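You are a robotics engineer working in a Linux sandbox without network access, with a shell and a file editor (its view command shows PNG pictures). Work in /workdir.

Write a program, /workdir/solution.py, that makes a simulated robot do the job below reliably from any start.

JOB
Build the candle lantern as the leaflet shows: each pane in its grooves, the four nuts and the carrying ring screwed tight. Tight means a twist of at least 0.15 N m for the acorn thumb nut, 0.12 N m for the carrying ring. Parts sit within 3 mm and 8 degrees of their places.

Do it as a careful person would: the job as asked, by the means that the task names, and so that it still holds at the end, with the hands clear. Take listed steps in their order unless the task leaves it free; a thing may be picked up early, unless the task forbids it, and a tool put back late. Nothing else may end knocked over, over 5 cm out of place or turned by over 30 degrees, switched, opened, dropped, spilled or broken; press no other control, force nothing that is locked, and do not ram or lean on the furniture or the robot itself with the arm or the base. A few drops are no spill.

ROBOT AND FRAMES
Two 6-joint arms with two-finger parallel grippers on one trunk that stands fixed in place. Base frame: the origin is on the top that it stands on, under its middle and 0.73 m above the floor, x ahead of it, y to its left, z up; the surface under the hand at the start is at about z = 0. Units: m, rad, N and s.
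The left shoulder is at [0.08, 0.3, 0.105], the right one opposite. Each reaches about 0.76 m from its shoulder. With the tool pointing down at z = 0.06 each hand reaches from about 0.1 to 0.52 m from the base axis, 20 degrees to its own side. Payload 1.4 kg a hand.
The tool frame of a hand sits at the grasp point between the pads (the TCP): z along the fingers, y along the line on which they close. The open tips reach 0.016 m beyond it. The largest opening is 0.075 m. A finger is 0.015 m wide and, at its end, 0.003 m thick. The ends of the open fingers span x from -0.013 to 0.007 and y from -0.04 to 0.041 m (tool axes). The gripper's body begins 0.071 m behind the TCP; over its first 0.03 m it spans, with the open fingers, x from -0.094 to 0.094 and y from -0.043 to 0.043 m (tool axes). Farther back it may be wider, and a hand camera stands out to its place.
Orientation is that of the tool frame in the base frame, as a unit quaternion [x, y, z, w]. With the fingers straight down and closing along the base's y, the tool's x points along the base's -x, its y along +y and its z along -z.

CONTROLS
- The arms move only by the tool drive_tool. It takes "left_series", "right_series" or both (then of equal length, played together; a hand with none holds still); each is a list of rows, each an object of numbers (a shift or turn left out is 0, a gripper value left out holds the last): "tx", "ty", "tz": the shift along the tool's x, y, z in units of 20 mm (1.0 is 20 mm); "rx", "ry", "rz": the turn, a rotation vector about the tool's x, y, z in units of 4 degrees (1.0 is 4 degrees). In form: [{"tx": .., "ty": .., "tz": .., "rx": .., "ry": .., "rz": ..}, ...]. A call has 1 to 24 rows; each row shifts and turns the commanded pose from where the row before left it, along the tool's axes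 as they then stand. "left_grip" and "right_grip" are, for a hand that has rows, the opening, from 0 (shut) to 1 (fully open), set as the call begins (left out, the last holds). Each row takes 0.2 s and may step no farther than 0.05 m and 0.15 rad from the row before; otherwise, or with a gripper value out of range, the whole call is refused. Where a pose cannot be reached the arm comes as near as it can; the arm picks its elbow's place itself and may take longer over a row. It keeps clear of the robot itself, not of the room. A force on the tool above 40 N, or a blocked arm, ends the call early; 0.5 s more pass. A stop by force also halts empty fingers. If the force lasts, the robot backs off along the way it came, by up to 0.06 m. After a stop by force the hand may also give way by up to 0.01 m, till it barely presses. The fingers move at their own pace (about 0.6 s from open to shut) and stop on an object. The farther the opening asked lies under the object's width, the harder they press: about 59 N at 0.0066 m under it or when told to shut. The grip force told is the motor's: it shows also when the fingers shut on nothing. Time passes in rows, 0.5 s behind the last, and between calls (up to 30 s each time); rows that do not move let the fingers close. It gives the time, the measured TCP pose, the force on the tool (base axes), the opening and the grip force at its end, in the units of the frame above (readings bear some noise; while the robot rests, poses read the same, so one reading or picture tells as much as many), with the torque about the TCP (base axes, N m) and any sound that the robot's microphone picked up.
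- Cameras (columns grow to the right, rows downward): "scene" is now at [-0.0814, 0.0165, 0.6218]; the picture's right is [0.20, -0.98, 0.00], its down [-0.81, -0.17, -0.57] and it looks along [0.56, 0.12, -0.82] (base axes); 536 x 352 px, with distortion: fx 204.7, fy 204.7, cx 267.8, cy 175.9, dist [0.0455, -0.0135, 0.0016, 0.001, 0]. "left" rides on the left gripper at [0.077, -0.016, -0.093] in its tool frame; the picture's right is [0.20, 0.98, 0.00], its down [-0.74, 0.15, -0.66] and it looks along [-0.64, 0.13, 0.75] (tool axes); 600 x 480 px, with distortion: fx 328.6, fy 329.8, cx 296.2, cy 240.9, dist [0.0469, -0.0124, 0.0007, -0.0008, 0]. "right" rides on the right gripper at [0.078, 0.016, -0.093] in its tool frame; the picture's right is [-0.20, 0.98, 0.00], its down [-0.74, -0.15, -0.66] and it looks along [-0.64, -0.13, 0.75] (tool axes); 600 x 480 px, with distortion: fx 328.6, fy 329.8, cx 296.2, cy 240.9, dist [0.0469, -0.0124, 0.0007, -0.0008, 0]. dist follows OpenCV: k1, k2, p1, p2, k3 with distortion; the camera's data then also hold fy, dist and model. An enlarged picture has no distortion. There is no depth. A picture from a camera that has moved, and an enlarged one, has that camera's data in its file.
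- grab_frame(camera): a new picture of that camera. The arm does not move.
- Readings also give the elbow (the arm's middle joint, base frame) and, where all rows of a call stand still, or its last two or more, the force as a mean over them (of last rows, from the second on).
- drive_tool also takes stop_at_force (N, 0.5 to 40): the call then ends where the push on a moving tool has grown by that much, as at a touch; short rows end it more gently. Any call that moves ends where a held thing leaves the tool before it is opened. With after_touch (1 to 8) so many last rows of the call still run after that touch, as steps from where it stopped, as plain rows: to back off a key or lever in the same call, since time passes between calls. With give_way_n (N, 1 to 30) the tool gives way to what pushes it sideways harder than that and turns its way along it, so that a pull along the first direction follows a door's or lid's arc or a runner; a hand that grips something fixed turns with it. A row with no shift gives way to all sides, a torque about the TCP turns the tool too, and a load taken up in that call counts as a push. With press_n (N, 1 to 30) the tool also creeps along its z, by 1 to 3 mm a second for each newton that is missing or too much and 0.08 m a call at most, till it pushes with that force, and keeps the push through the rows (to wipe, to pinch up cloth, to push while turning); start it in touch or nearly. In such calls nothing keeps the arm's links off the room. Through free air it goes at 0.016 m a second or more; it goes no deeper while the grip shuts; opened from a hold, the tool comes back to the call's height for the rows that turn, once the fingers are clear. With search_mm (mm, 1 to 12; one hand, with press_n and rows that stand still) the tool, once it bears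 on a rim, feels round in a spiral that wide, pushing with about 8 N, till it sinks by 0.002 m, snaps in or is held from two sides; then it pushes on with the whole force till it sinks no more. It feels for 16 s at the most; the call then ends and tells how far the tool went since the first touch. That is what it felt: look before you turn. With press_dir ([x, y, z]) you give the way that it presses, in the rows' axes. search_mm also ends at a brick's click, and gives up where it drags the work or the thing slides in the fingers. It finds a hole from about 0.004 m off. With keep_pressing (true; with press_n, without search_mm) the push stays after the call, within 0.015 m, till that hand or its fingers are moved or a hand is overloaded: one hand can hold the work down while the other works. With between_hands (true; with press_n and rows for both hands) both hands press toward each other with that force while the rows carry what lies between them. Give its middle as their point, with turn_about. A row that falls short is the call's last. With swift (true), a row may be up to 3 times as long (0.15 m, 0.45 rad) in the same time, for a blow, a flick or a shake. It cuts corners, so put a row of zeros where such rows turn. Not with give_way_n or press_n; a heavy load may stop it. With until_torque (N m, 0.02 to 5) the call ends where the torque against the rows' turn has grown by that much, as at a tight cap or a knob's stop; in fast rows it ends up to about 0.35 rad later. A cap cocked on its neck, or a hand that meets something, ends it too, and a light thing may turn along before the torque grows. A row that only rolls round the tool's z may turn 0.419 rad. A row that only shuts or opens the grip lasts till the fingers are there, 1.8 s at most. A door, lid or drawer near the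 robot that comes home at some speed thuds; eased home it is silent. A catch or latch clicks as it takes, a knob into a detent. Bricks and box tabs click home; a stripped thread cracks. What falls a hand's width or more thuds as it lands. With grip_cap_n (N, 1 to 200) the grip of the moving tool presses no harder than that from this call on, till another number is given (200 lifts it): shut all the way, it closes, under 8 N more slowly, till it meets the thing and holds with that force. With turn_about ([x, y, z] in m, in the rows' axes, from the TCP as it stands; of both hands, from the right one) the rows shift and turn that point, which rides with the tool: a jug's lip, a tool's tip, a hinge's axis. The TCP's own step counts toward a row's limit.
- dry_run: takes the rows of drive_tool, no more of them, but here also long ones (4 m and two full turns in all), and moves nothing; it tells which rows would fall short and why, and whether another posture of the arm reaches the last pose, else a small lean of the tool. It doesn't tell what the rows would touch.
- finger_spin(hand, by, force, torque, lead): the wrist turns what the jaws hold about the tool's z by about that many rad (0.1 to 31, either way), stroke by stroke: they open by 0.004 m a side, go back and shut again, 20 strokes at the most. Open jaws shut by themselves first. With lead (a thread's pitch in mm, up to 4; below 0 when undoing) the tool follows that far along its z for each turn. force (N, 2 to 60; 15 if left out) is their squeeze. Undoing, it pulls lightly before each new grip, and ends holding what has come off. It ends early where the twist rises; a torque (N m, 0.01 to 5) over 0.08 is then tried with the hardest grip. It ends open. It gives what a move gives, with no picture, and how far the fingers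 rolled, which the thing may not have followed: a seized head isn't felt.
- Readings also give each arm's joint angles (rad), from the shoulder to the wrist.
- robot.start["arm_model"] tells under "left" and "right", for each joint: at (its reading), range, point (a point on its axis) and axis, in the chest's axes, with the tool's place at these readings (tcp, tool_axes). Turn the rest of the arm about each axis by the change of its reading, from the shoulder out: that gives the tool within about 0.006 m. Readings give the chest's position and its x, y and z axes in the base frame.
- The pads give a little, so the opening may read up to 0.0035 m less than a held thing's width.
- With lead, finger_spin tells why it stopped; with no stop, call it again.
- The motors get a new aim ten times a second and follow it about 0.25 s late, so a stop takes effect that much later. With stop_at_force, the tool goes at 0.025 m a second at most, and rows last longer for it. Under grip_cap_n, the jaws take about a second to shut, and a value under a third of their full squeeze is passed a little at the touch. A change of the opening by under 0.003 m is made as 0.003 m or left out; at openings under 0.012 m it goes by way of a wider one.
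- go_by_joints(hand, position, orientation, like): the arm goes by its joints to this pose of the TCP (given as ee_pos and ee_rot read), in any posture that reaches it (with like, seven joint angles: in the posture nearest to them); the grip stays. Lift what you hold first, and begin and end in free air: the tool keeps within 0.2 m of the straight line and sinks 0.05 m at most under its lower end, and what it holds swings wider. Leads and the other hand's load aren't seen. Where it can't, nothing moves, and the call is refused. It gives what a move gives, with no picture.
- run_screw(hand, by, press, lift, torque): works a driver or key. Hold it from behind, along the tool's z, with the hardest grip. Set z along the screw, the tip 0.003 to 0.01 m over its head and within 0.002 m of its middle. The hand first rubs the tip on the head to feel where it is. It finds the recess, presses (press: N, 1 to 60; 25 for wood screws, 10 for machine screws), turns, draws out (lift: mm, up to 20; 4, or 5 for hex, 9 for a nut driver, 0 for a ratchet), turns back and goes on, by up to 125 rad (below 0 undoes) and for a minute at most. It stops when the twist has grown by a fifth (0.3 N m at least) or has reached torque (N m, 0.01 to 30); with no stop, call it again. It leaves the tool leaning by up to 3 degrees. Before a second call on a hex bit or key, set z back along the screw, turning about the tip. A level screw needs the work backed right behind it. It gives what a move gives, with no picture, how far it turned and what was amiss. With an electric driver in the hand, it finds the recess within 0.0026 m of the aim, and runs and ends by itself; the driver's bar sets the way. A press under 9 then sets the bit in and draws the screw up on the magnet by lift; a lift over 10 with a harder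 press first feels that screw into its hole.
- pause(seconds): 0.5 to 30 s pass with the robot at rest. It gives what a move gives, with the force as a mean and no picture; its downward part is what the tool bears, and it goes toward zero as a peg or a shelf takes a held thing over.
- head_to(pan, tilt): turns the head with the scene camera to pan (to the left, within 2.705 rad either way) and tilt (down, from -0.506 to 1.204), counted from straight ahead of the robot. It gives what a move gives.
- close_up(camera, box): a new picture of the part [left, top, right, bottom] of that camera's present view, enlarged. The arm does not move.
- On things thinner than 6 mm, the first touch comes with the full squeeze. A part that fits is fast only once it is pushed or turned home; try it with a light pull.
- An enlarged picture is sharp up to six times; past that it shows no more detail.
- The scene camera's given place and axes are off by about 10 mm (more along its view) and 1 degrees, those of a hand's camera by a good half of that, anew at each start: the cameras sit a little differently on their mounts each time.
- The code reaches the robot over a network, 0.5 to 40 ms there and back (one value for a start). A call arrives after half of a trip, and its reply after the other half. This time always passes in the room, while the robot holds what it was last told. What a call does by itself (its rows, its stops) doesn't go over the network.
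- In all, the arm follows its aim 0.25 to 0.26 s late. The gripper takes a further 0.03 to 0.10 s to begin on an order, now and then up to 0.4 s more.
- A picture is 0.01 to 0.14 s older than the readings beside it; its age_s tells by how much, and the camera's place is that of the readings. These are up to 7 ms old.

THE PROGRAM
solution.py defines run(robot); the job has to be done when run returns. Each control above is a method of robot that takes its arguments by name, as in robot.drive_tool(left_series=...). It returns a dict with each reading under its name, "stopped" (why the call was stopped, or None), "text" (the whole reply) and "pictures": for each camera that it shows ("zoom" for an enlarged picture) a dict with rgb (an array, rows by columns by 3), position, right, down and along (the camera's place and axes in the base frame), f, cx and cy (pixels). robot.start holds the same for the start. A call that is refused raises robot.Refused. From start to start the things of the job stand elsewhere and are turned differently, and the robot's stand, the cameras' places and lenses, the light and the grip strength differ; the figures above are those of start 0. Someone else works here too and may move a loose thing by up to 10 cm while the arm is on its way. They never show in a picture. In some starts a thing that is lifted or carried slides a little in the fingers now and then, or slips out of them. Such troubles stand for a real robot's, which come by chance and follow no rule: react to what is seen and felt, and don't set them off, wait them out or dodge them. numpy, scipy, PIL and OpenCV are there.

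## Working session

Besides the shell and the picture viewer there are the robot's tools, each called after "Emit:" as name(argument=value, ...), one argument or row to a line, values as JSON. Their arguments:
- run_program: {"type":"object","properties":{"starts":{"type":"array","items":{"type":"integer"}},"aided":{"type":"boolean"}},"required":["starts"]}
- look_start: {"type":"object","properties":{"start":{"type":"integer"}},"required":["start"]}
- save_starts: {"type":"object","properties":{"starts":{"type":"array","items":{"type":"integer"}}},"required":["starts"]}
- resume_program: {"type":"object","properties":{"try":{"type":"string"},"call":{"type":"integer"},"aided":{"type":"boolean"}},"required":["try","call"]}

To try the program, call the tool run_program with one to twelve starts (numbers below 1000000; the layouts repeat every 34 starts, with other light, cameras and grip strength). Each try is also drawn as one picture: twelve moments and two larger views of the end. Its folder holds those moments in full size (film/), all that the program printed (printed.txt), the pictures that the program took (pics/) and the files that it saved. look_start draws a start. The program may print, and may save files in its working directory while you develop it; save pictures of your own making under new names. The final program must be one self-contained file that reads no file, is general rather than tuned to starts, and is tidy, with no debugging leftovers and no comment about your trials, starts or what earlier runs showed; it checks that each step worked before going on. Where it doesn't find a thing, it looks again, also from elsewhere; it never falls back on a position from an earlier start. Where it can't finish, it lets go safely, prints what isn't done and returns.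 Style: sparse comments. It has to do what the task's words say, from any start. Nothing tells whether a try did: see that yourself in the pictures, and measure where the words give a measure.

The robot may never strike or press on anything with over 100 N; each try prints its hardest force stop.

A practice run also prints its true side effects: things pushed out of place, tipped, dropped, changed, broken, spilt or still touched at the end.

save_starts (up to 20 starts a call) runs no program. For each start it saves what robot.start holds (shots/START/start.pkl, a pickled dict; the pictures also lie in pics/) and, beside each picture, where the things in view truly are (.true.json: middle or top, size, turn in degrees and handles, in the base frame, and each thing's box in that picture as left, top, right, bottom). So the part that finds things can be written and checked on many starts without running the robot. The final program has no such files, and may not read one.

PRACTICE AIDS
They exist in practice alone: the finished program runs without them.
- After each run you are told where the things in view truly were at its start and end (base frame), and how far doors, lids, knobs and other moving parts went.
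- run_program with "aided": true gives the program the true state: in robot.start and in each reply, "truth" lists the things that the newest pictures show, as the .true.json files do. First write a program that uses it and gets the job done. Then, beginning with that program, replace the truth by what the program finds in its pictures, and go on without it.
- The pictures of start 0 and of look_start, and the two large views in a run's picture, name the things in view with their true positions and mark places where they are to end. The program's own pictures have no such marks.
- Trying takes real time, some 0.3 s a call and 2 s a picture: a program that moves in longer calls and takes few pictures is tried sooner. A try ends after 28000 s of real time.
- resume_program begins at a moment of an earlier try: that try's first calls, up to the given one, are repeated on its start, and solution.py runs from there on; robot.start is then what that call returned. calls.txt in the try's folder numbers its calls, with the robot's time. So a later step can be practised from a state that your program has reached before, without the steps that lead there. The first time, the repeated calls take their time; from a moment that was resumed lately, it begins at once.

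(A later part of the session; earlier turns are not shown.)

View /tmp/a.png

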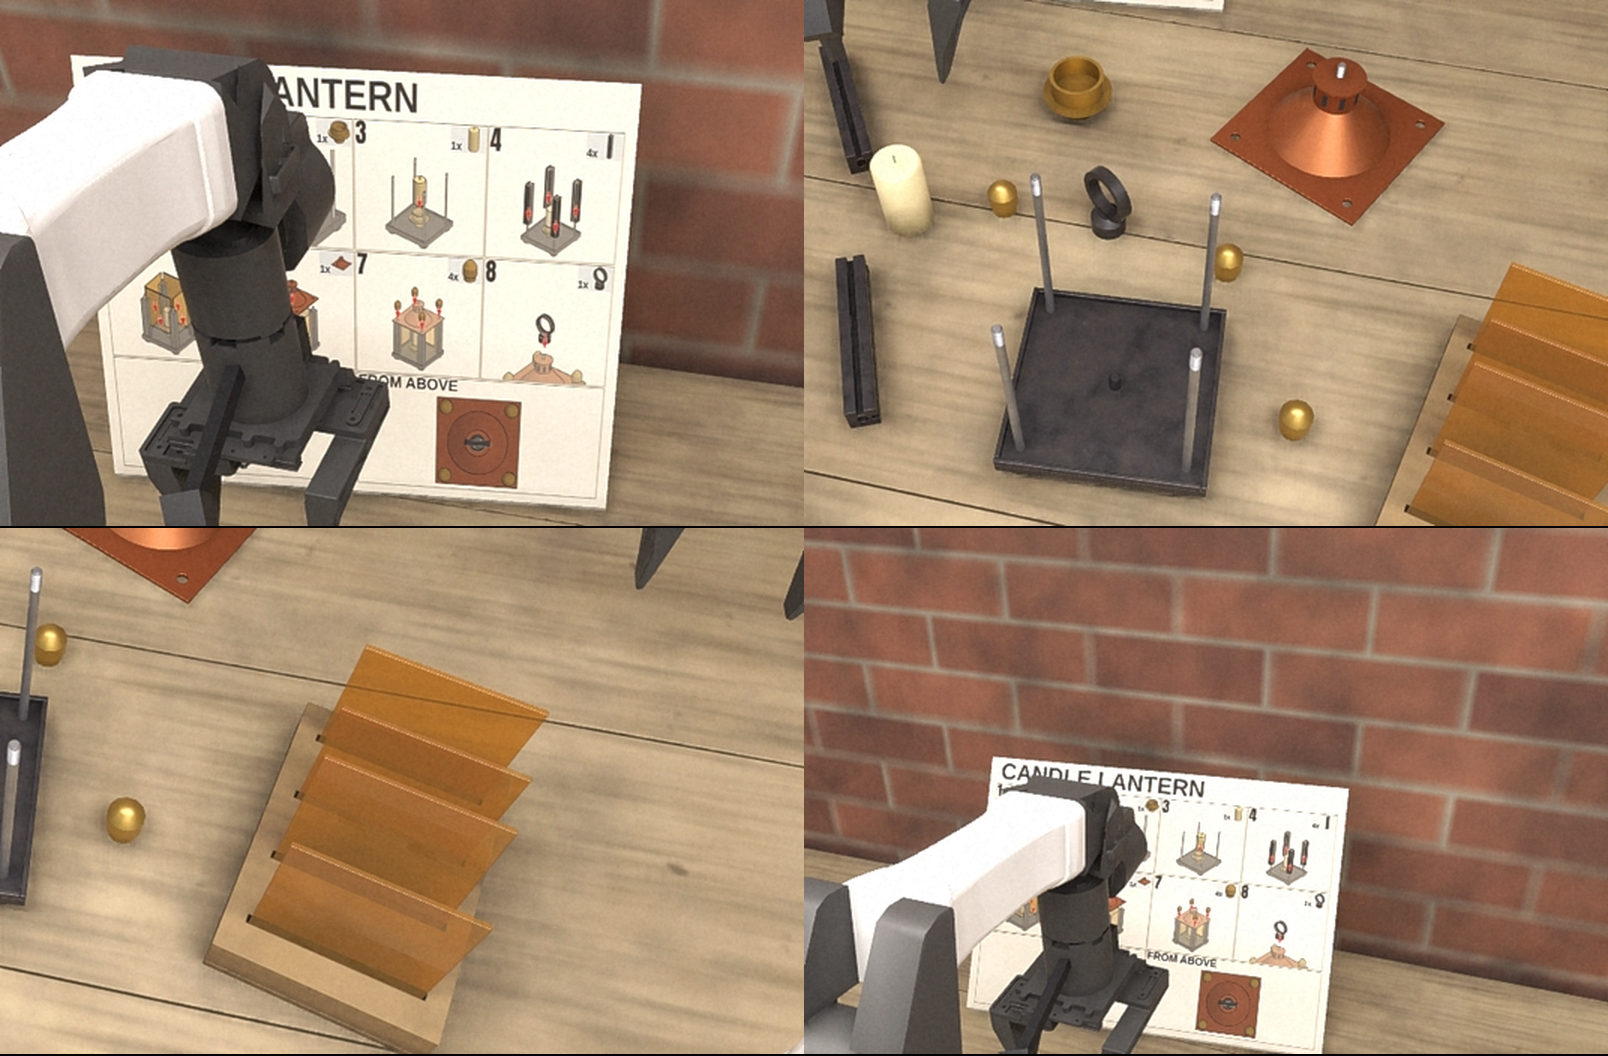

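```bash
cd /workdir; python3 -c "
from PIL import Image
W=Image.new('RGB',(536*3,352*4))
for k in range(12): W.paste(Image.open(f'shots/{k+1}/pics/000_scene.png'),((k%3)*536,(k//3)*352))
W.save('/tmp/a.png')"
python3 - <<'EOF'
import json,pickle
for s in range(20):
    st=pickle.load(open(f'/workdir/shots/{s}/start.pkl','rb'))
    print(s,st['left_ee_pos'],st['right_ee_pos'],st['head pan, tilt'],st['chest position'], st['pictures']['scene']['f'],st['pictures']['left']['f'])
    T={}
    for c in('scene','left','right'):
        for t in json.load(open(f'/workdir/shots/{s}/pics/000_{c}.true.json'))['things']:
            T[(t['name'],tuple(t['centre']))]=t
    D={}
    for (n,c),t in T.items(): D.setdefault(n.split()[-1],[]).append('(%.2f %.2f %d)'%(c[0],c[1],t['yaw'])+('' if n.split()[-1] in('pane','post') or t['tilt']==0 else 'T%d'%t['tilt']))
    print('   ',' '.join(k+''.join(v) for k,v in D.items()))
EOF
```

```text
0 [0.3974, 0.2978, 0.1314] [0.3988, -0.2979, 0.1308] [0.206, 0.965] [0.0001, -0.0001, 0.1049] 204.7 328.6
    base(0.25 0.11 95) socket(0.50 0.20 -89) candle(0.36 0.29 129) post(0.25 0.29 -66)(0.45 0.37 -59)(0.24 0.40 -110)(0.23 0.55 -99) pane(0.18 -0.12 -104)(0.23 -0.14 -104)(0.26 -0.14 -104)(0.30 -0.16 -104) roof(0.51 0.00 63) nut(0.09 0.07 15)(0.25 -0.01 -25)(0.38 0.23 -138)(0.36 0.06 -9)
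1 [0.398, 0.2977, 0.1331] [0.3793, -0.408, 0.1309] [0.063, 1.063] [-0.0001, 0.0001, 0.105] 243.1 328.6
    base(0.30 0.04 -86) socket(0.22 -0.12 -46) candle(0.24 0.17 -178) post(0.30 0.25 -73)(0.34 0.32 -92)(0.31 0.36 -94)(0.40 0.42 -107) pane(0.32 -0.29 -86)(0.36 -0.28 -86)(0.40 -0.28 -86)(0.44 -0.28 -86) roof(0.46 0.19 -96) nut(0.07 -0.09 -36)(0.36 -0.10 -114)(0.10 0.07 -8)(0.29 -0.15 -69)
2 [0.3996, 0.2979, 0.1133] [0.3981, -0.2982, 0.1308] [0.199, 0.988] [0.0001, 0.0001, 0.1052] 236.4 328.6
    base(0.30 0.04 -83) socket(0.47 0.20 -10) candle(0.27 -0.09 -137) post(0.31 0.22 -122)(0.44 0.29 -67)(0.25 0.30 -93) pane(0.26 -0.30 -93)(0.31 -0.31 -93)(0.34 -0.31 -93)(0.38 -0.31 -93) roof(0.47 0.05 -90) nut(0.13 0.05 -122)(0.19 0.07 106)(0.38 -0.17 -32)(0.10 -0.14 85) ring(0.44 -0.05 7)
3 [0.398, 0.298, 0.135] [0.2167, -0.5074, 0.1318] [-0.164, 0.967] [-0.0002, -0.0001, 0.1049] 236.2 328.6
    base(0.27 -0.12 101) socket(0.21 0.08 -75) candle(0.53 0.09 -158) post(0.43 0.09 -114)(0.27 0.21 -100)(0.42 0.21 -111)(0.46 0.27 -94) pane(0.36 -0.38 -89)(0.41 -0.38 -89)(0.45 -0.38 -89)(0.49 -0.38 -89) roof(0.48 -0.04 177) nut(0.49 -0.20 -61)(0.32 -0.49 -166)(0.27 -0.26 -172)(0.14 -0.16 -147)
4 [0.4, 0.2976, 0.1154] [0.3984, -0.2981, 0.1308] [-0.197, 1.082] [0.0, -0.0001, 0.105] 260.6 328.6
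    base(0.30 -0.12 -101) socket(0.20 0.02 165) candle(0.42 0.09 -55) post(0.29 0.14 -125)(0.46 0.19 -64)(0.28 0.23 -75)(0.29 0.34 -75) pane(0.15 -0.39 -111)(0.20 -0.41 -111)(0.23 -0.42 -111)(0.27 -0.44 -111) roof(0.47 -0.05 -90) nut(0.38 -0.30 100)(0.32 -0.25 -62)(0.17 -0.07 48)(0.16 -0.17 -7)
5 [0.3987, 0.2973, 0.126] [0.2358, -0.4925, 0.1319] [-0.131, 0.998] [-0.0, -0.0003, 0.105] 219.6 328.6
    base(0.27 -0.10 18) socket(0.29 0.08 -14) candle(0.15 -0.02 78) post(0.46 0.15 -102)(0.46 0.21 -98)(0.23 0.24 -70)(0.43 0.31 -95) pane(0.31 -0.37 -76)(0.36 -0.36 -76)(0.40 -0.35 -76)(0.44 -0.34 -76) roof(0.45 -0.03 -81) nut(0.17 0.07 104)(0.49 -0.14 176)(0.20 -0.43 34)(0.23 -0.30 164)
6 [0.397, 0.2979, 0.1322] [0.3986, -0.2981, 0.1309] [-0.171, 0.953] [0.0, -0.0, 0.105] 260.0 328.6
    base(0.28 -0.12 129) socket(0.23 0.04 79) candle(0.11 0.06 -61) post(0.41 0.14 -69)(0.30 0.20 -98)(0.28 0.27 -91)(0.36 0.33 -80) pane(0.26 -0.40 -82)(0.30 -0.39 -82)(0.34 -0.38 -82)(0.38 -0.38 -82) roof(0.48 -0.04 -89) nut(0.25 -0.28 -25)(0.47 -0.18 23)(0.31 0.11 -170)(0.52 -0.29 21)
7 [0.3985, 0.2978, 0.1307] [0.3998, -0.2977, 0.1303] [-0.251, 1.019] [0.0001, -0.0, 0.1049] 249.1 328.6
    base(0.23 -0.16 168) socket(0.06 -0.14 -51) candle(0.35 0.24 -173) post(0.39 0.01 -124)(0.18 0.03 -73)(0.29 0.17 -100)(0.25 0.25 -124) pane(0.28 -0.51 -89)(0.32 -0.51 -89)(0.36 -0.51 -89)(0.40 -0.51 -89) roof(0.41 -0.14 -78) nut(0.14 -0.05 -1)(0.25 -0.32 -162)(0.36 -0.34 133) ring(0.41 -0.27 32)
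8 [0.3974, 0.2979, 0.1317] [0.3984, -0.2979, 0.1308] [-0.136, 0.974] [-0.0, 0.0001, 0.1049] 249.6 328.6
    base(0.28 -0.07 -113) socket(0.35 0.11 21) candle(0.21 0.06 -76) post(0.23 0.14 -96)(0.46 0.21 -67)(0.29 0.21 -99)(0.39 0.32 -120) pane(0.24 -0.38 -81)(0.29 -0.37 -81)(0.32 -0.37 -81)(0.37 -0.36 -81) roof(0.48 0.09 -78) nut(0.45 -0.06 61)(0.44 -0.13 153)(0.09 0.03 -53)(0.36 -0.21 -115)
9 [0.398, 0.2978, 0.1361] [0.3983, -0.298, 0.1309] [-0.086, 0.979] [-0.0002, 0.0001, 0.1051] 241.9 328.6
    base(0.30 -0.09 -101) socket(0.14 0.18 169) candle(0.43 -0.28 -37) post(0.26 0.05 -110)(0.42 0.17 -90)(0.39 0.25 -76)(0.29 0.35 -84) pane(0.26 -0.41 -83)(0.31 -0.41 -83)(0.35 -0.40 -83)(0.39 -0.40 -83) roof(0.47 -0.07 -95) nut(0.48 -0.34 136)(0.19 -0.02 -70)(0.28 -0.21 22)(0.44 -0.22 24)
10 [0.3983, 0.2975, 0.1301] [0.3085, -0.2978, 0.1301] [0.175, 0.883] [-0.0, 0.0, 0.1053] 237.5 328.6
    base(0.27 -0.00 -8) socket(0.19 0.20 -44) candle(0.29 -0.19 -51) post(0.42 0.17 -105)(0.34 0.23 -93)(0.28 0.31 -91)(0.23 0.39 -121) pane(0.39 -0.26 -129)(0.43 -0.29 -129)(0.46 -0.32 -129)(0.49 -0.34 -129) roof(0.44 0.01 -169) nut(0.50 -0.13 -146)(0.23 -0.12 -79)(0.56 -0.14 123)(0.35 -0.11 69)
11 [0.3983, 0.2978, 0.1316] [0.3989, -0.2981, 0.1308] [-0.185, 0.908] [0.0001, 0.0, 0.1049] 217.9 328.6
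    base(0.39 -0.15 5) socket(0.29 0.01 174) candle(0.18 0.03 -136) post(0.43 0.15 -106)(0.25 0.19 -101)(0.36 0.24 -90)(0.43 0.31 -126) pane(0.17 -0.45 -59)(0.21 -0.42 -59)(0.27 -0.38 -59) roof(0.47 0.02 -9) nut(0.46 -0.39 -39)(0.17 -0.20 -52)(0.44 -0.29 -114)(0.54 -0.30 80) ring(0.24 -0.25 -167)
12 [0.3972, 0.2977, 0.1322] [0.2247, -0.5054, 0.1313] [-0.284, 0.99] [-0.0, 0.0001, 0.105] 205.6 328.6
    base(0.31 -0.06 -80) socket(0.09 -0.09 -92) candle(0.40 0.24 65) post(0.29 0.16 -84)(0.28 0.10 -101)(0.29 0.24 -101)(0.26 0.30 -98) pane(0.21 -0.40 -91)(0.25 -0.40 -91)(0.29 -0.40 -91)(0.33 -0.40 -91) roof(0.47 -0.02 -91) nut(0.46 -0.18 112)(0.26 -0.18 -167)(0.43 -0.37 -63)(0.21 -0.19 146)
13 [0.3975, 0.2977, 0.1316] [0.1583, -0.5386, 0.131] [-0.311, 1.012] [0.0, -0.0001, 0.1051] 275.2 328.6
    base(0.30 -0.12 179) socket(0.12 -0.16 62) candle(0.29 0.13 -57) post(0.23 -0.01 -91)(0.27 0.06 -105)(0.45 0.15 -107)(0.24 0.25 -122) pane(0.31 -0.43 -98)(0.35 -0.44 -98)(0.39 -0.44 -98)(0.43 -0.45 -98) roof(0.47 -0.20 -88) nut(0.32 -0.56 145)(0.59 -0.37 -43)(0.19 -0.11 21)(0.33 -0.29 175)
14 [0.4, 0.2977, 0.1143] [0.3982, -0.2979, 0.1309] [0.089, 0.998] [-0.0, -0.0001, 0.1051] 219.1 328.6
    base(0.16 0.06 175) socket(0.40 0.15 -73) candle(0.10 0.17 48) post(0.23 0.16 -89)(0.30 0.27 -92)(0.29 0.32 -88)(0.17 0.40 -126) pane(0.23 -0.39 -77)(0.27 -0.38 -77)(0.31 -0.37 -77)(0.35 -0.36 -77) roof(0.33 -0.01 94) nut(0.44 -0.02 -113)(0.22 -0.04 -49)(0.35 -0.22 134)(0.13 -0.19 -136)
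15 [0.3988, 0.2979, 0.1193] [0.1976, -0.5226, 0.1323] [-0.065, 0.965] [0.0, -0.0, 0.1051] 208.1 328.6
    base(0.17 0.08 -61) socket(0.36 -0.23 -143) candle(0.27 -0.20 172) post(0.42 0.04 -65)(0.45 0.16 -93)(0.38 0.22 -98)(0.30 0.31 -119) pane(0.20 -0.41 -116)(0.25 -0.43 -116)(0.28 -0.44 -116)(0.32 -0.46 -116) roof(0.43 -0.09 -95) nut(0.45 -0.25 -167)(0.27 -0.12 137)(0.38 -0.31 -135)(0.34 -0.56 -86)
16 [0.3977, 0.2977, 0.1319] [0.3992, -0.2982, 0.1306] [0.108, 1.129] [0.0, 0.0002, 0.105] 215.4 328.6
    base(0.17 -0.04 14) socket(-0.00 0.14 -110) candle(0.42 0.23 -146) post(0.18 0.19 -65)(0.19 0.31 -81)(0.25 0.36 -90)(0.31 0.41 -83) pane(0.31 -0.16 -76)(0.36 -0.15 -76)(0.39 -0.14 -76)(0.43 -0.13 -76) roof(0.37 0.09 79) nut(0.04 -0.11 71)(0.06 -0.06 -85)(-0.04 -0.17 107)(0.09 0.07 -120)
17 [0.3997, 0.2975, 0.1104] [0.1725, -0.5334, 0.1307] [-0.298, 0.922] [0.0001, 0.0001, 0.1052] 238.2 328.6
    base(0.14 -0.08 -86) socket(0.14 -0.21 -85) candle(0.34 -0.36 -150) post(0.30 0.05 -88)(0.47 0.05 -86)(0.42 0.13 -95)(0.28 0.25 -87) pane(0.39 -0.48 -95)(0.43 -0.49 -95)(0.47 -0.49 -95)(0.51 -0.49 -95) roof(0.35 -0.14 -90) nut(0.28 -0.35 70)(0.15 -0.56 59)(0.45 -0.05 171)(0.55 -0.32 -179)
18 [0.3984, 0.2982, 0.1312] [0.3796, -0.4078, 0.1307] [0.103, 0.942] [0.0001, -0.0001, 0.105] 270.3 328.6
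    base(0.29 0.10 151) socket(0.13 0.10 -180) candle(0.43 0.43 37) post(0.46 0.24 -93)(0.28 0.26 -76)(0.47 0.31 -113)(0.29 0.40 -108) pane(0.33 -0.26 -96)(0.38 -0.27 -96)(0.41 -0.27 -96)(0.46 -0.27 -96) roof(0.47 0.13 81) nut(0.20 -0.06 76)(0.47 -0.07 -117)(0.35 -0.05 109)(0.25 -0.13 -101)
19 [0.3963, 0.2974, 0.132] [0.3992, -0.2978, 0.1309] [-0.192, 0.981] [-0.0001, 0.0, 0.105] 222.3 328.6
    base(0.29 -0.09 80) socket(0.50 0.18 179) candle(0.36 0.18 73) post(0.25 0.10 -85)(0.23 0.19 -70)(0.34 0.27 -84)(0.26 0.34 -76) pane(0.29 -0.43 -75)(0.33 -0.42 -75)(0.37 -0.41 -75) roof(0.47 -0.12 -101) nut(0.25 -0.23 -4)(0.44 -0.26 -135)(0.19 -0.32 -20)(0.33 -0.23 -124) ring(0.12 -0.01 100)
```

View /tmp/a.png

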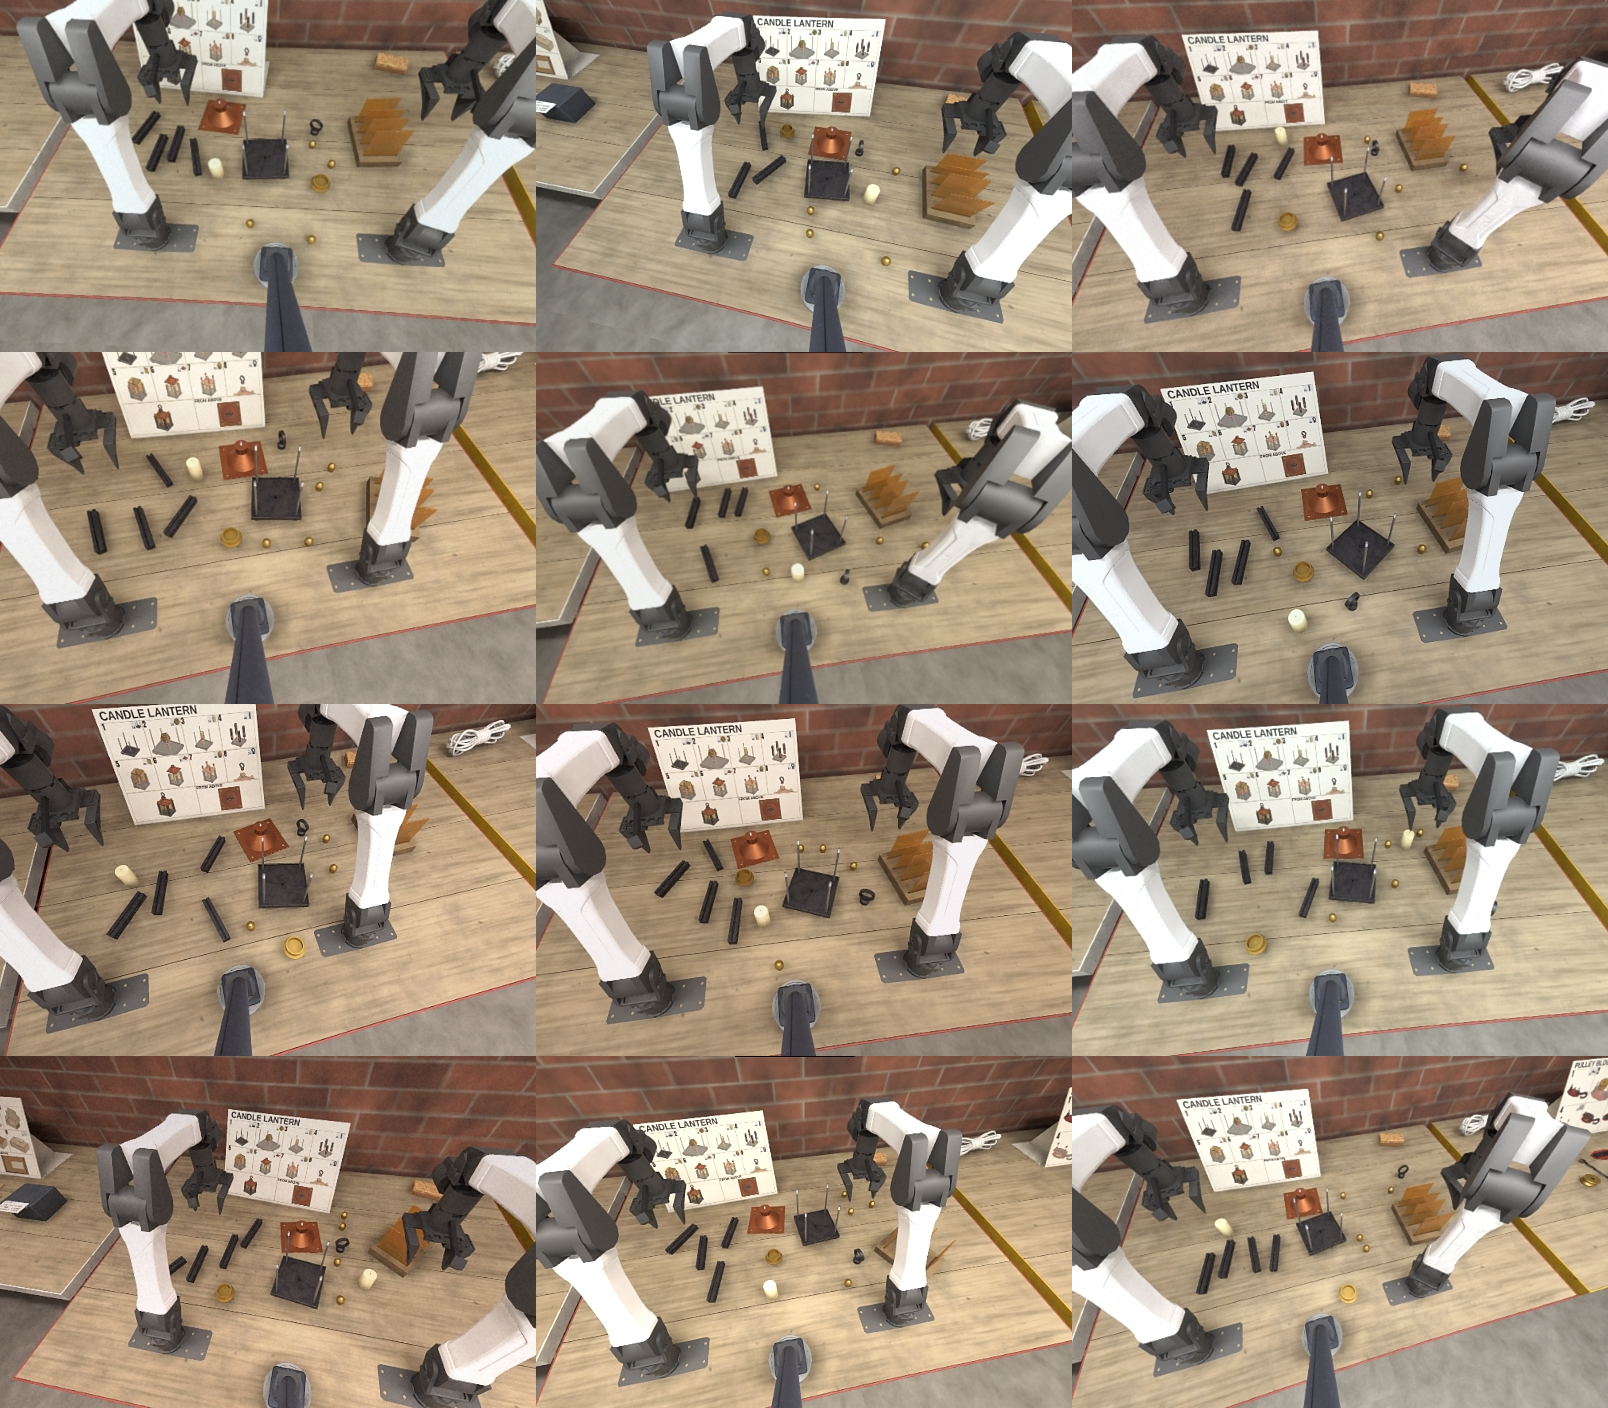

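```bash
cd /workdir; cat > solution.py <<'EOF'
import numpy as np, pickle
from PIL import Image
def run(robot):
    s=robot.start
    for b in ([88,15,175,72],[170,10,257,67],[95,62,182,119],[170,55,257,112],[120,90,260,140],[110,140,197,197],[210,120,297,177],[180,195,267,252]):
        r=robot.close_up(camera='scene',box=b)
        print(r['text'])
EOF
```

```text
(no output)
```

Emit:
run_program(
  starts=[6],
)

```text
start 6: the program ran to its end; ended at 0 s after 8 calls; force stops 0; side effects: none; picture: runs/003_start6/film.png
truly, at the start (base frame, m): lantern base middle [0.28, -0.115, 0.079], turned 129.0 degrees; candle socket middle [0.232, 0.043, 0.018], turned 79.0 degrees; wax candle middle [0.107, 0.062, 0.032], turned -61.0 degrees; grooved corner post middle [0.413, 0.135, 0.01], turned -69.0 degrees; amber pane middle [0.258, -0.397, 0.067], turned -82.0 degrees; grooved corner post middle [0.296, 0.203, 0.01], turned -98.0 degrees; amber pane middle [0.305, -0.39, 0.067], turned -82.0 degrees; grooved corner post middle [0.276, 0.27, 0.01], turned -91.0 degrees; amber pane middle [0.341, -0.384, 0.067], turned -82.0 degrees; grooved corner post middle [0.356, 0.331, 0.01], turned -80.0 degrees; amber pane middle [0.383, -0.378, 0.067], turned -82.0 degrees; lantern roof middle [0.476, -0.038, 0.037], turned -89.0 degrees; acorn thumb nut middle [0.25, -0.278, 0.015], turned -25.0 degrees; acorn thumb nut middle [0.472, -0.185, 0.015], turned 23.0 degrees; acorn thumb nut middle [0.308, 0.108, 0.015], turned -170.0 degrees; acorn thumb nut middle [0.515, -0.291, 0.015], turned 21.0 degrees
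truly, at the end (base frame, m): lantern base middle [0.28, -0.115, 0.079], turned 129.0 degrees; candle socket middle [0.232, 0.043, 0.018], turned 79.0 degrees; wax candle middle [0.107, 0.062, 0.032], turned -61.0 degrees; grooved corner post middle [0.413, 0.135, 0.01], turned -69.0 degrees; amber pane middle [0.258, -0.397, 0.067], turned -82.0 degrees; grooved corner post middle [0.296, 0.203, 0.01], turned -98.0 degrees; amber pane middle [0.305, -0.39, 0.067], turned -82.0 degrees; grooved corner post middle [0.276, 0.27, 0.01], turned -91.0 degrees; amber pane middle [0.341, -0.384, 0.067], turned -82.0 degrees; grooved corner post middle [0.356, 0.331, 0.01], turned -80.0 degrees; amber pane middle [0.383, -0.378, 0.067], turned -82.0 degrees; lantern roof middle [0.476, -0.038, 0.037], turned -89.0 degrees; acorn thumb nut middle [0.25, -0.278, 0.015], turned -25.0 degrees; acorn thumb nut middle [0.472, -0.185, 0.015], turned 23.0 degrees; acorn thumb nut middle [0.308, 0.108, 0.015], turned -170.0 degrees; acorn thumb nut middle [0.515, -0.291, 0.015], turned 21.0 degrees
6.22 times; it has an f, cx and cy of its own
6.23 times; it has an f, cx and cy of its own
6.19 times; it has an f, cx and cy of its own
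6.21 times; it has an f, cx and cy of its own
3.88 times; it has an f, cx and cy of its own
6.17 times; it has an f, cx and cy of its own
6.16 times; it has an f, cx and cy of its own
6.18 times; it has an f, cx and cy of its own
```

```bash
cd /workdir; mkdir -p tools; cat > tools/m.py <<'EOF'
#!/usr/bin/env python3
# montage: m.py out cols scale files...
import sys
from PIL import Image, ImageDraw
out,cols,sc=sys.argv[1],int(sys.argv[2]),float(sys.argv[3])
fs=sys.argv[4:]
ims=[Image.open(f).convert('RGB') for f in fs]
ims=[i.resize((int(i.width*sc),int(i.height*sc)),Image.LANCZOS) for i in ims]
w=max(i.width for i in ims);h=max(i.height for i in ims)
rows=(len(ims)+cols-1)//cols
W=Image.new('RGB',(w*cols,h*rows))
d=ImageDraw.Draw(W)
for k,i in enumerate(ims):
    W.paste(i,((k%cols)*w,(k//cols)*h)); d.text(((k%cols)*w+3,(k//cols)*h+2),fs[k].split('/')[-1][:-4],fill=(0,255,255))
W.save(out)
EOF
chmod +x tools/m.py; tools/m.py /tmp/a.png 2 1.4 runs/002_start6/pics/00[1-4]_zoom.png; tools/m.py /tmp/b.png 2 1.4 runs/002_start6/pics/00[5-8]_zoom.png
```

```text
Traceback (most recent call last):
  File "/workdir/tools/m.py", line 7, in <module>
    ims=[Image.open(f).convert('RGB') for f in fs]
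         ~~~~~~~~~~^^^
FileNotFoundError: [Errno 2] No such file or directory: 'runs/002_start6/pics/00[1-4]_zoom.png'
Traceback (most recent call last):
  File "/workdir/tools/m.py", line 7, in <module>
    ims=[Image.open(f).convert('RGB') for f in fs]
         ~~~~~~~~~~^^^
FileNotFoundError: [Errno 2] No such file or directory: 'runs/002_start6/pics/00[5-8]_zoom.png'
```

View /tmp/a.png

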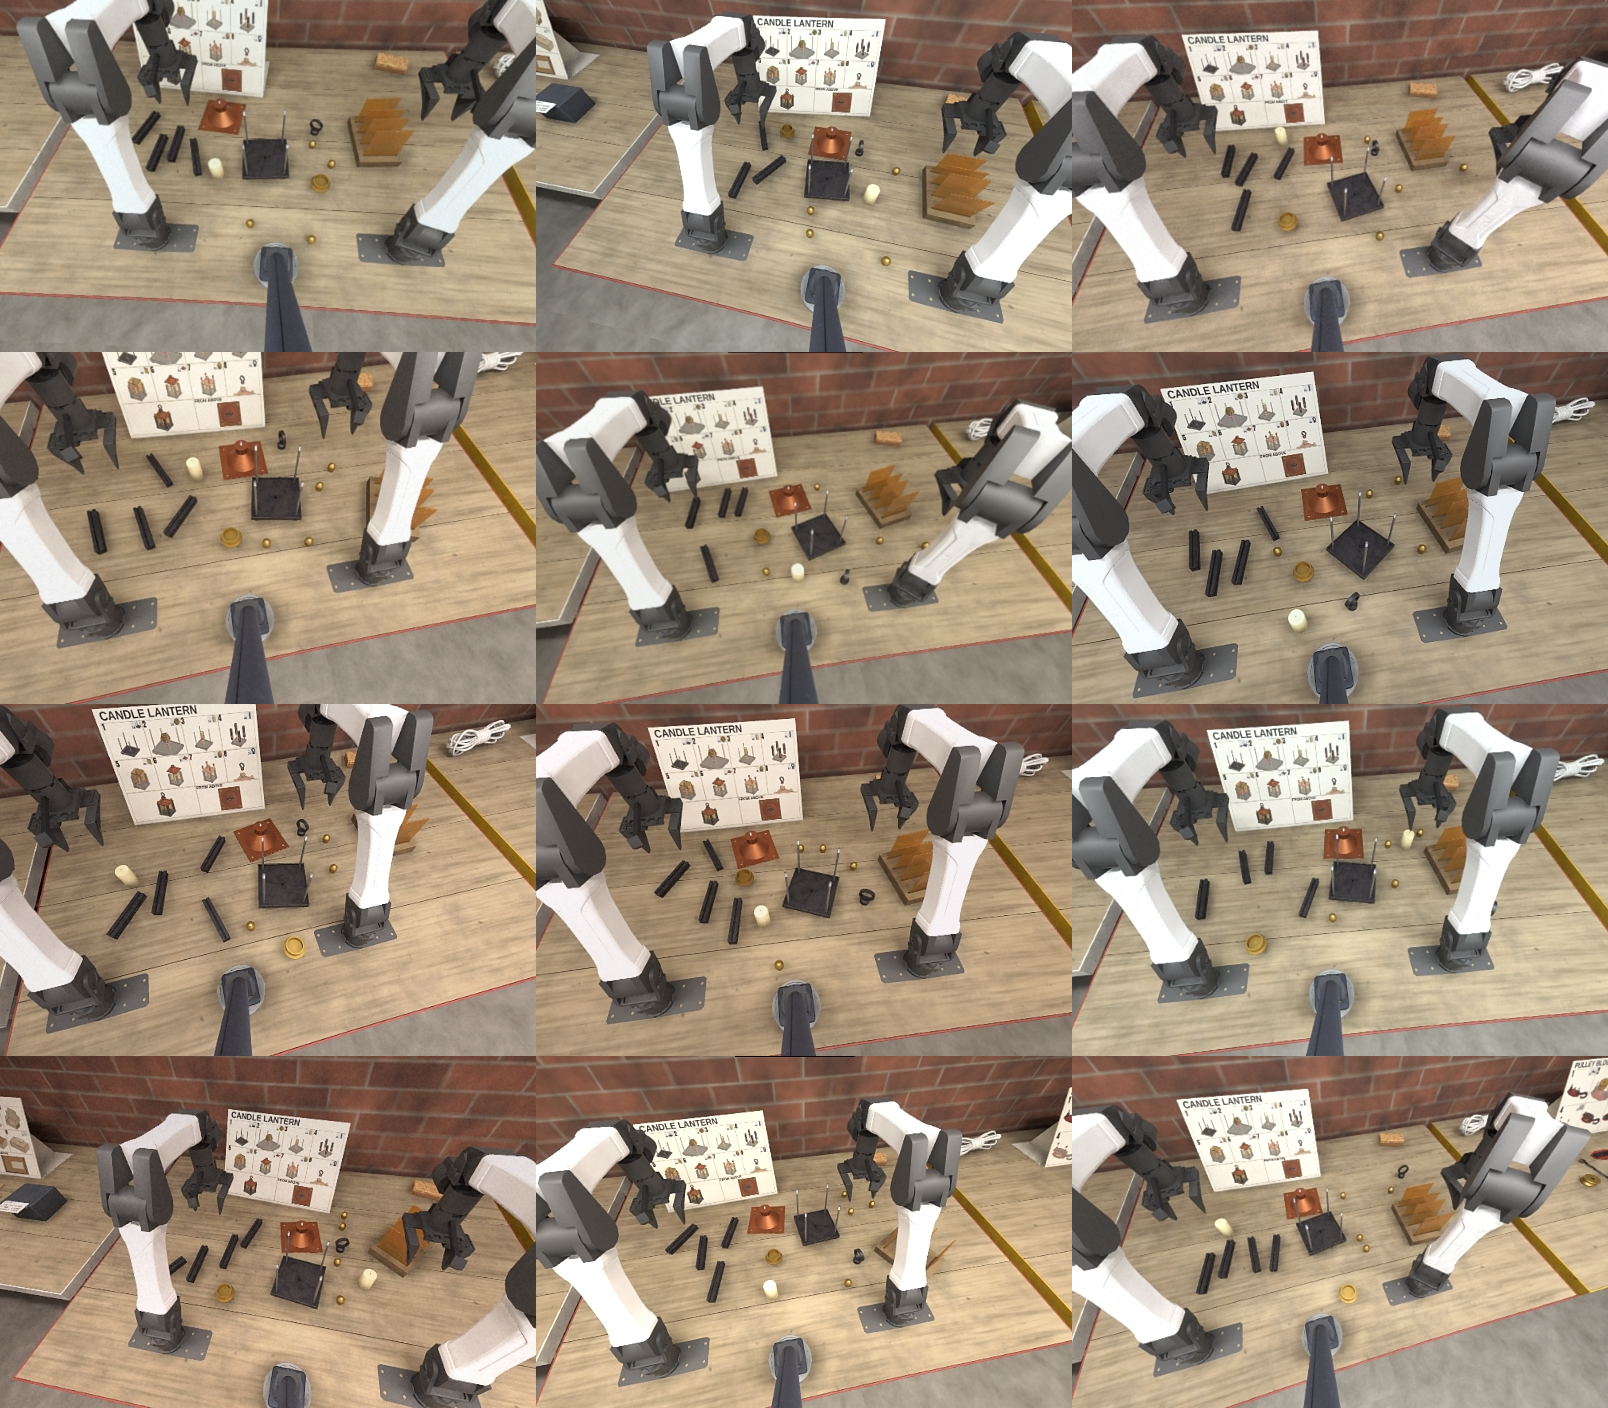

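View /tmp/b.png

```text
The path /tmp/b.png does not exist. Please provide a valid path.
```

```bash
cd /workdir; ls runs; tools/m.py /tmp/a.png 2 1.3 runs/003_start6/pics/00[1-4]_zoom.png; tools/m.py /tmp/b.png 2 1.3 runs/003_start6/pics/00[5-8]_zoom.png
```

```text
001_start0
003_start6
```

View /tmp/a.png

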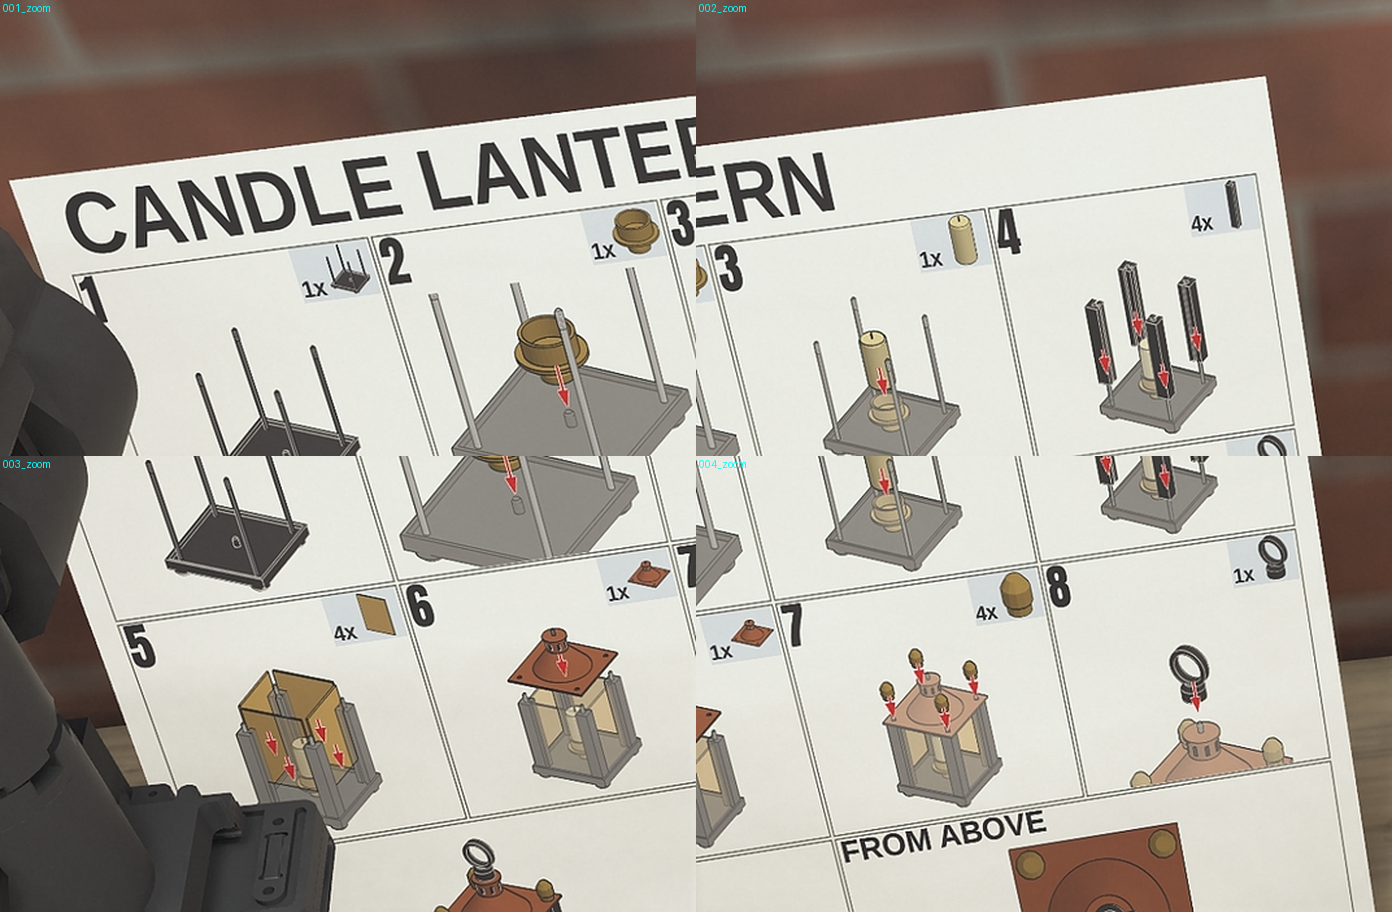

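View /tmp/b.png

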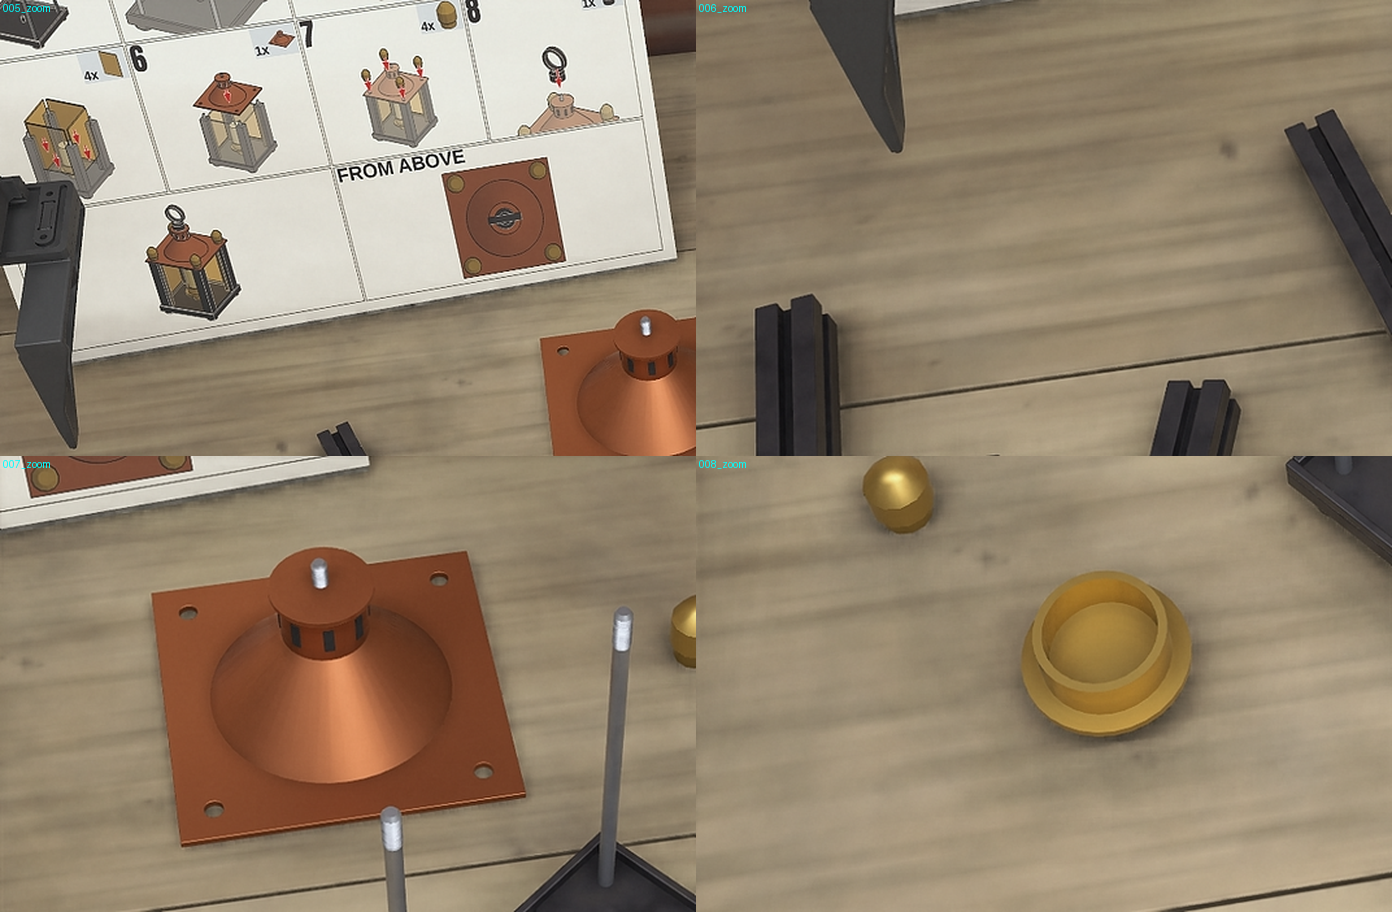

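```bash
cd /workdir
cat > solution.py <<'EOF'
import numpy as np, time
from scipy.spatial.transform import Rotation as Rot
def show(tag,r,t0):
    print(tag,'wall %.2f'%(time.time()-t0),'clk',r.get('clock'),r.get('left_ee_pos'),r.get('left_ee_rot'),r.get('left_ft_force'),r.get('left_joint angles'),list(r.get('pictures',{})),r['stopped'])
def run(robot):
    t0=time.time()
    r=robot.drive_tool(left_series=[{'tz':-1}]*4); show('up80',r,t0); print(r['text'])
    for k in range(3):
        t0=time.time(); r=robot.drive_tool(left_series=[{}]); show('zero',r,t0)
    for k in range(6):
        t0=time.time(); r=robot.drive_tool(left_series=[{'ty':0.05}]); show('y+1',r,t0)
    for k in range(6):
        t0=time.time(); r=robot.drive_tool(left_series=[{'ty':-0.05}]); show('y-1',r,t0)
    for k in range(6):
        t0=time.time(); r=robot.drive_tool(left_series=[{'tx':0.05}]); show('x-1',r,t0)
    for k in range(6):
        t0=time.time(); r=robot.drive_tool(left_series=[{'tx':-0.05}]); show('x+1',r,t0)
    t0=time.time(); r=robot.pause(seconds=1); show('pause',r,t0); print(r['text'])
    t0=time.time(); r=robot.grab_frame(camera='left'); show('grab',r,t0); print(r['text'], {k:v for k,v in r['pictures']['left'].items() if k!='rgb'})
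    t0=time.time(); r=robot.close_up(camera='left',box=[100,100,300,300]); show('close',r,t0); print(r['text'], {k:v for k,v in r['pictures']['zoom'].items() if k!='rgb'})
    t0=time.time(); r=robot.dry_run(left_series=[{'tx':-30}]); print(r['text'],time.time()-t0)
    t0=time.time(); r=robot.go_by_joints(hand='left',position=[0.3,0.3,0.2],orientation=[0,1,0,0]); show('gbj',r,t0); print(r['text'])
    t0=time.time(); r=robot.drive_tool(left_series=[{}]); show('zero',r,t0)
EOF
```

```text
(no output)
```

Emit:
run_program(
  starts=[6],
  aided=true,
)

```text
start 6: the program crashed; ended at 22 s after 33 calls; force stops 0; side effects: none; picture: runs/004_start6/film.png
truly, at the start (base frame, m): lantern base middle [0.28, -0.115, 0.079], turned 129.0 degrees; candle socket middle [0.232, 0.043, 0.018], turned 79.0 degrees; wax candle middle [0.107, 0.062, 0.032], turned -61.0 degrees; grooved corner post middle [0.413, 0.135, 0.01], turned -69.0 degrees; amber pane middle [0.258, -0.397, 0.067], turned -82.0 degrees; grooved corner post middle [0.296, 0.203, 0.01], turned -98.0 degrees; amber pane middle [0.305, -0.39, 0.067], turned -82.0 degrees; grooved corner post middle [0.276, 0.27, 0.01], turned -91.0 degrees; amber pane middle [0.341, -0.384, 0.067], turned -82.0 degrees; grooved corner post middle [0.356, 0.331, 0.01], turned -80.0 degrees; amber pane middle [0.383, -0.378, 0.067], turned -82.0 degrees; lantern roof middle [0.476, -0.038, 0.037], turned -89.0 degrees; acorn thumb nut middle [0.25, -0.278, 0.015], turned -25.0 degrees; acorn thumb nut middle [0.472, -0.185, 0.015], turned 23.0 degrees; acorn thumb nut middle [0.308, 0.108, 0.015], turned -170.0 degrees; acorn thumb nut middle [0.515, -0.291, 0.015], turned 21.0 degrees
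truly, at the end (base frame, m): lantern base middle [0.28, -0.115, 0.079], turned 129.0 degrees; candle socket middle [0.232, 0.043, 0.018], turned 79.0 degrees; wax candle middle [0.107, 0.062, 0.032], turned -61.0 degrees; grooved corner post middle [0.413, 0.135, 0.01], turned -69.0 degrees; amber pane middle [0.258, -0.397, 0.067], turned -82.0 degrees; grooved corner post middle [0.296, 0.203, 0.01], turned -98.0 degrees; amber pane middle [0.305, -0.39, 0.067], turned -82.0 degrees; grooved corner post middle [0.276, 0.27, 0.01], turned -91.0 degrees; amber pane middle [0.341, -0.384, 0.067], turned -82.0 degrees; grooved corner post middle [0.356, 0.331, 0.01], turned -80.0 degrees; amber pane middle [0.383, -0.378, 0.067], turned -82.0 degrees; lantern roof middle [0.476, -0.038, 0.037], turned -89.0 degrees; acorn thumb nut middle [0.25, -0.278, 0.015], turned -25.0 degrees; acorn thumb nut middle [0.472, -0.185, 0.015], turned 23.0 degrees; acorn thumb nut middle [0.308, 0.108, 0.015], turned -170.0 degrees; acorn thumb nut middle [0.515, -0.291, 0.015], turned 21.0 degrees
ft_ee_pos: [0.3967, 0.2982, 0.1514]
left_ee_rot: [-0.002, 1.0, -0.002, -0.002]
left_ft_force: [-2.9, 0.4, -1.1]
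left_mean force: [-3.76, -0.14, -1.76]
left_ft_torque: [-0.02, 0.0, -0.04]
left_finger_gap: 0.0749
left_finger_force: 0.1
left_joint angles: [0.002, 0.445, 0.0, 1.171, 1.527, 1.567, 0.007]
left_elbow: [0.194, 0.3001, 0.3429]
right_ee_pos: [0.3985, -0.298, 0.131]
right_ee_rot: [0.001, 1.0, 0.002, 0.002]
right_ft_force: [1.2, 0.2, 0.4]
right_mean force: [0.08, 0.11, -0.17]
right_ft_torque: [-0.02, 0.02, 0.02]
right_finger_gap: 0.0749
right_finger_force: 0.0
right_joint angles: [0.003, 0.435, 0.0, 1.271, 1.435, 1.567, 0.005]
right_elbow: [0.1913, -0.2991, 0.345]
chest position: [0.0, -0.0, 0.105]
chest axes: [[1.0, 0.0, 0.0], [0.0, 1.0, 0.0], [0.0, 0.0, 1.0]]
head pan, tilt: [-0.171, 0.953]
grab wall 0.98 clk None None None None None ['left'] None
taken {'position': array([0.3204, 0.2818, 0.2457]), 'right': array([-2.070e-01,  9.784e-01, -6.000e-04]), 'down': array([0.7417, 0.1574, 0.652 ]), 'along': array([ 0.6381,  0.1344, -0.7581]), 'f': 328.6, 'cx': 296.2, 'cy': 240.9, 'fy': 329.8, 'dist': array([ 0.0469, -0.0124,  0.0007, -0.0008,  0.    ]), 'model': 'radial', 'age_s': 0.081}
close wall 0.79 clk None None None None None ['zoom'] None
2.42 times; it has an f, cx and cy of its own {'position': array([0.3204, 0.2818, 0.2457]), 'right': array([-2.070e-01,  9.784e-01, -6.000e-04]), 'down': array([0.7417, 0.1574, 0.652 ]), 'along': array([ 0.6381,  0.1344, -0.7581]), 'f': 793.7, 'cx': 528.3, 'cy': 336.6, 'age_s': 0.088}
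left hand would fall short: row 1 (row 1: joint 4 at its end (1 is at the shoulder); short by 0.591 m and 0.0 rad; no clear posture reaches the last pose from here) 0.24942231178283691
Traceback (most recent call last):
  File "solution.py", line 22, in run
    t0=time.time(); r=robot.go_by_joints(hand='left',position=[0.3,0.3,0.2],orientation=[0,1,0,0]); show('gbj',r,t0); print(r['text'])
                      ~~~~~~~~~~~~~~~~~~^^^^^^^^^^^^^^^^^^^^^^^^^^^^^^^^^^^^^^^^^^^^^^^^^^^^^^^^^^
Refused: it found no way there; nothing moved
```

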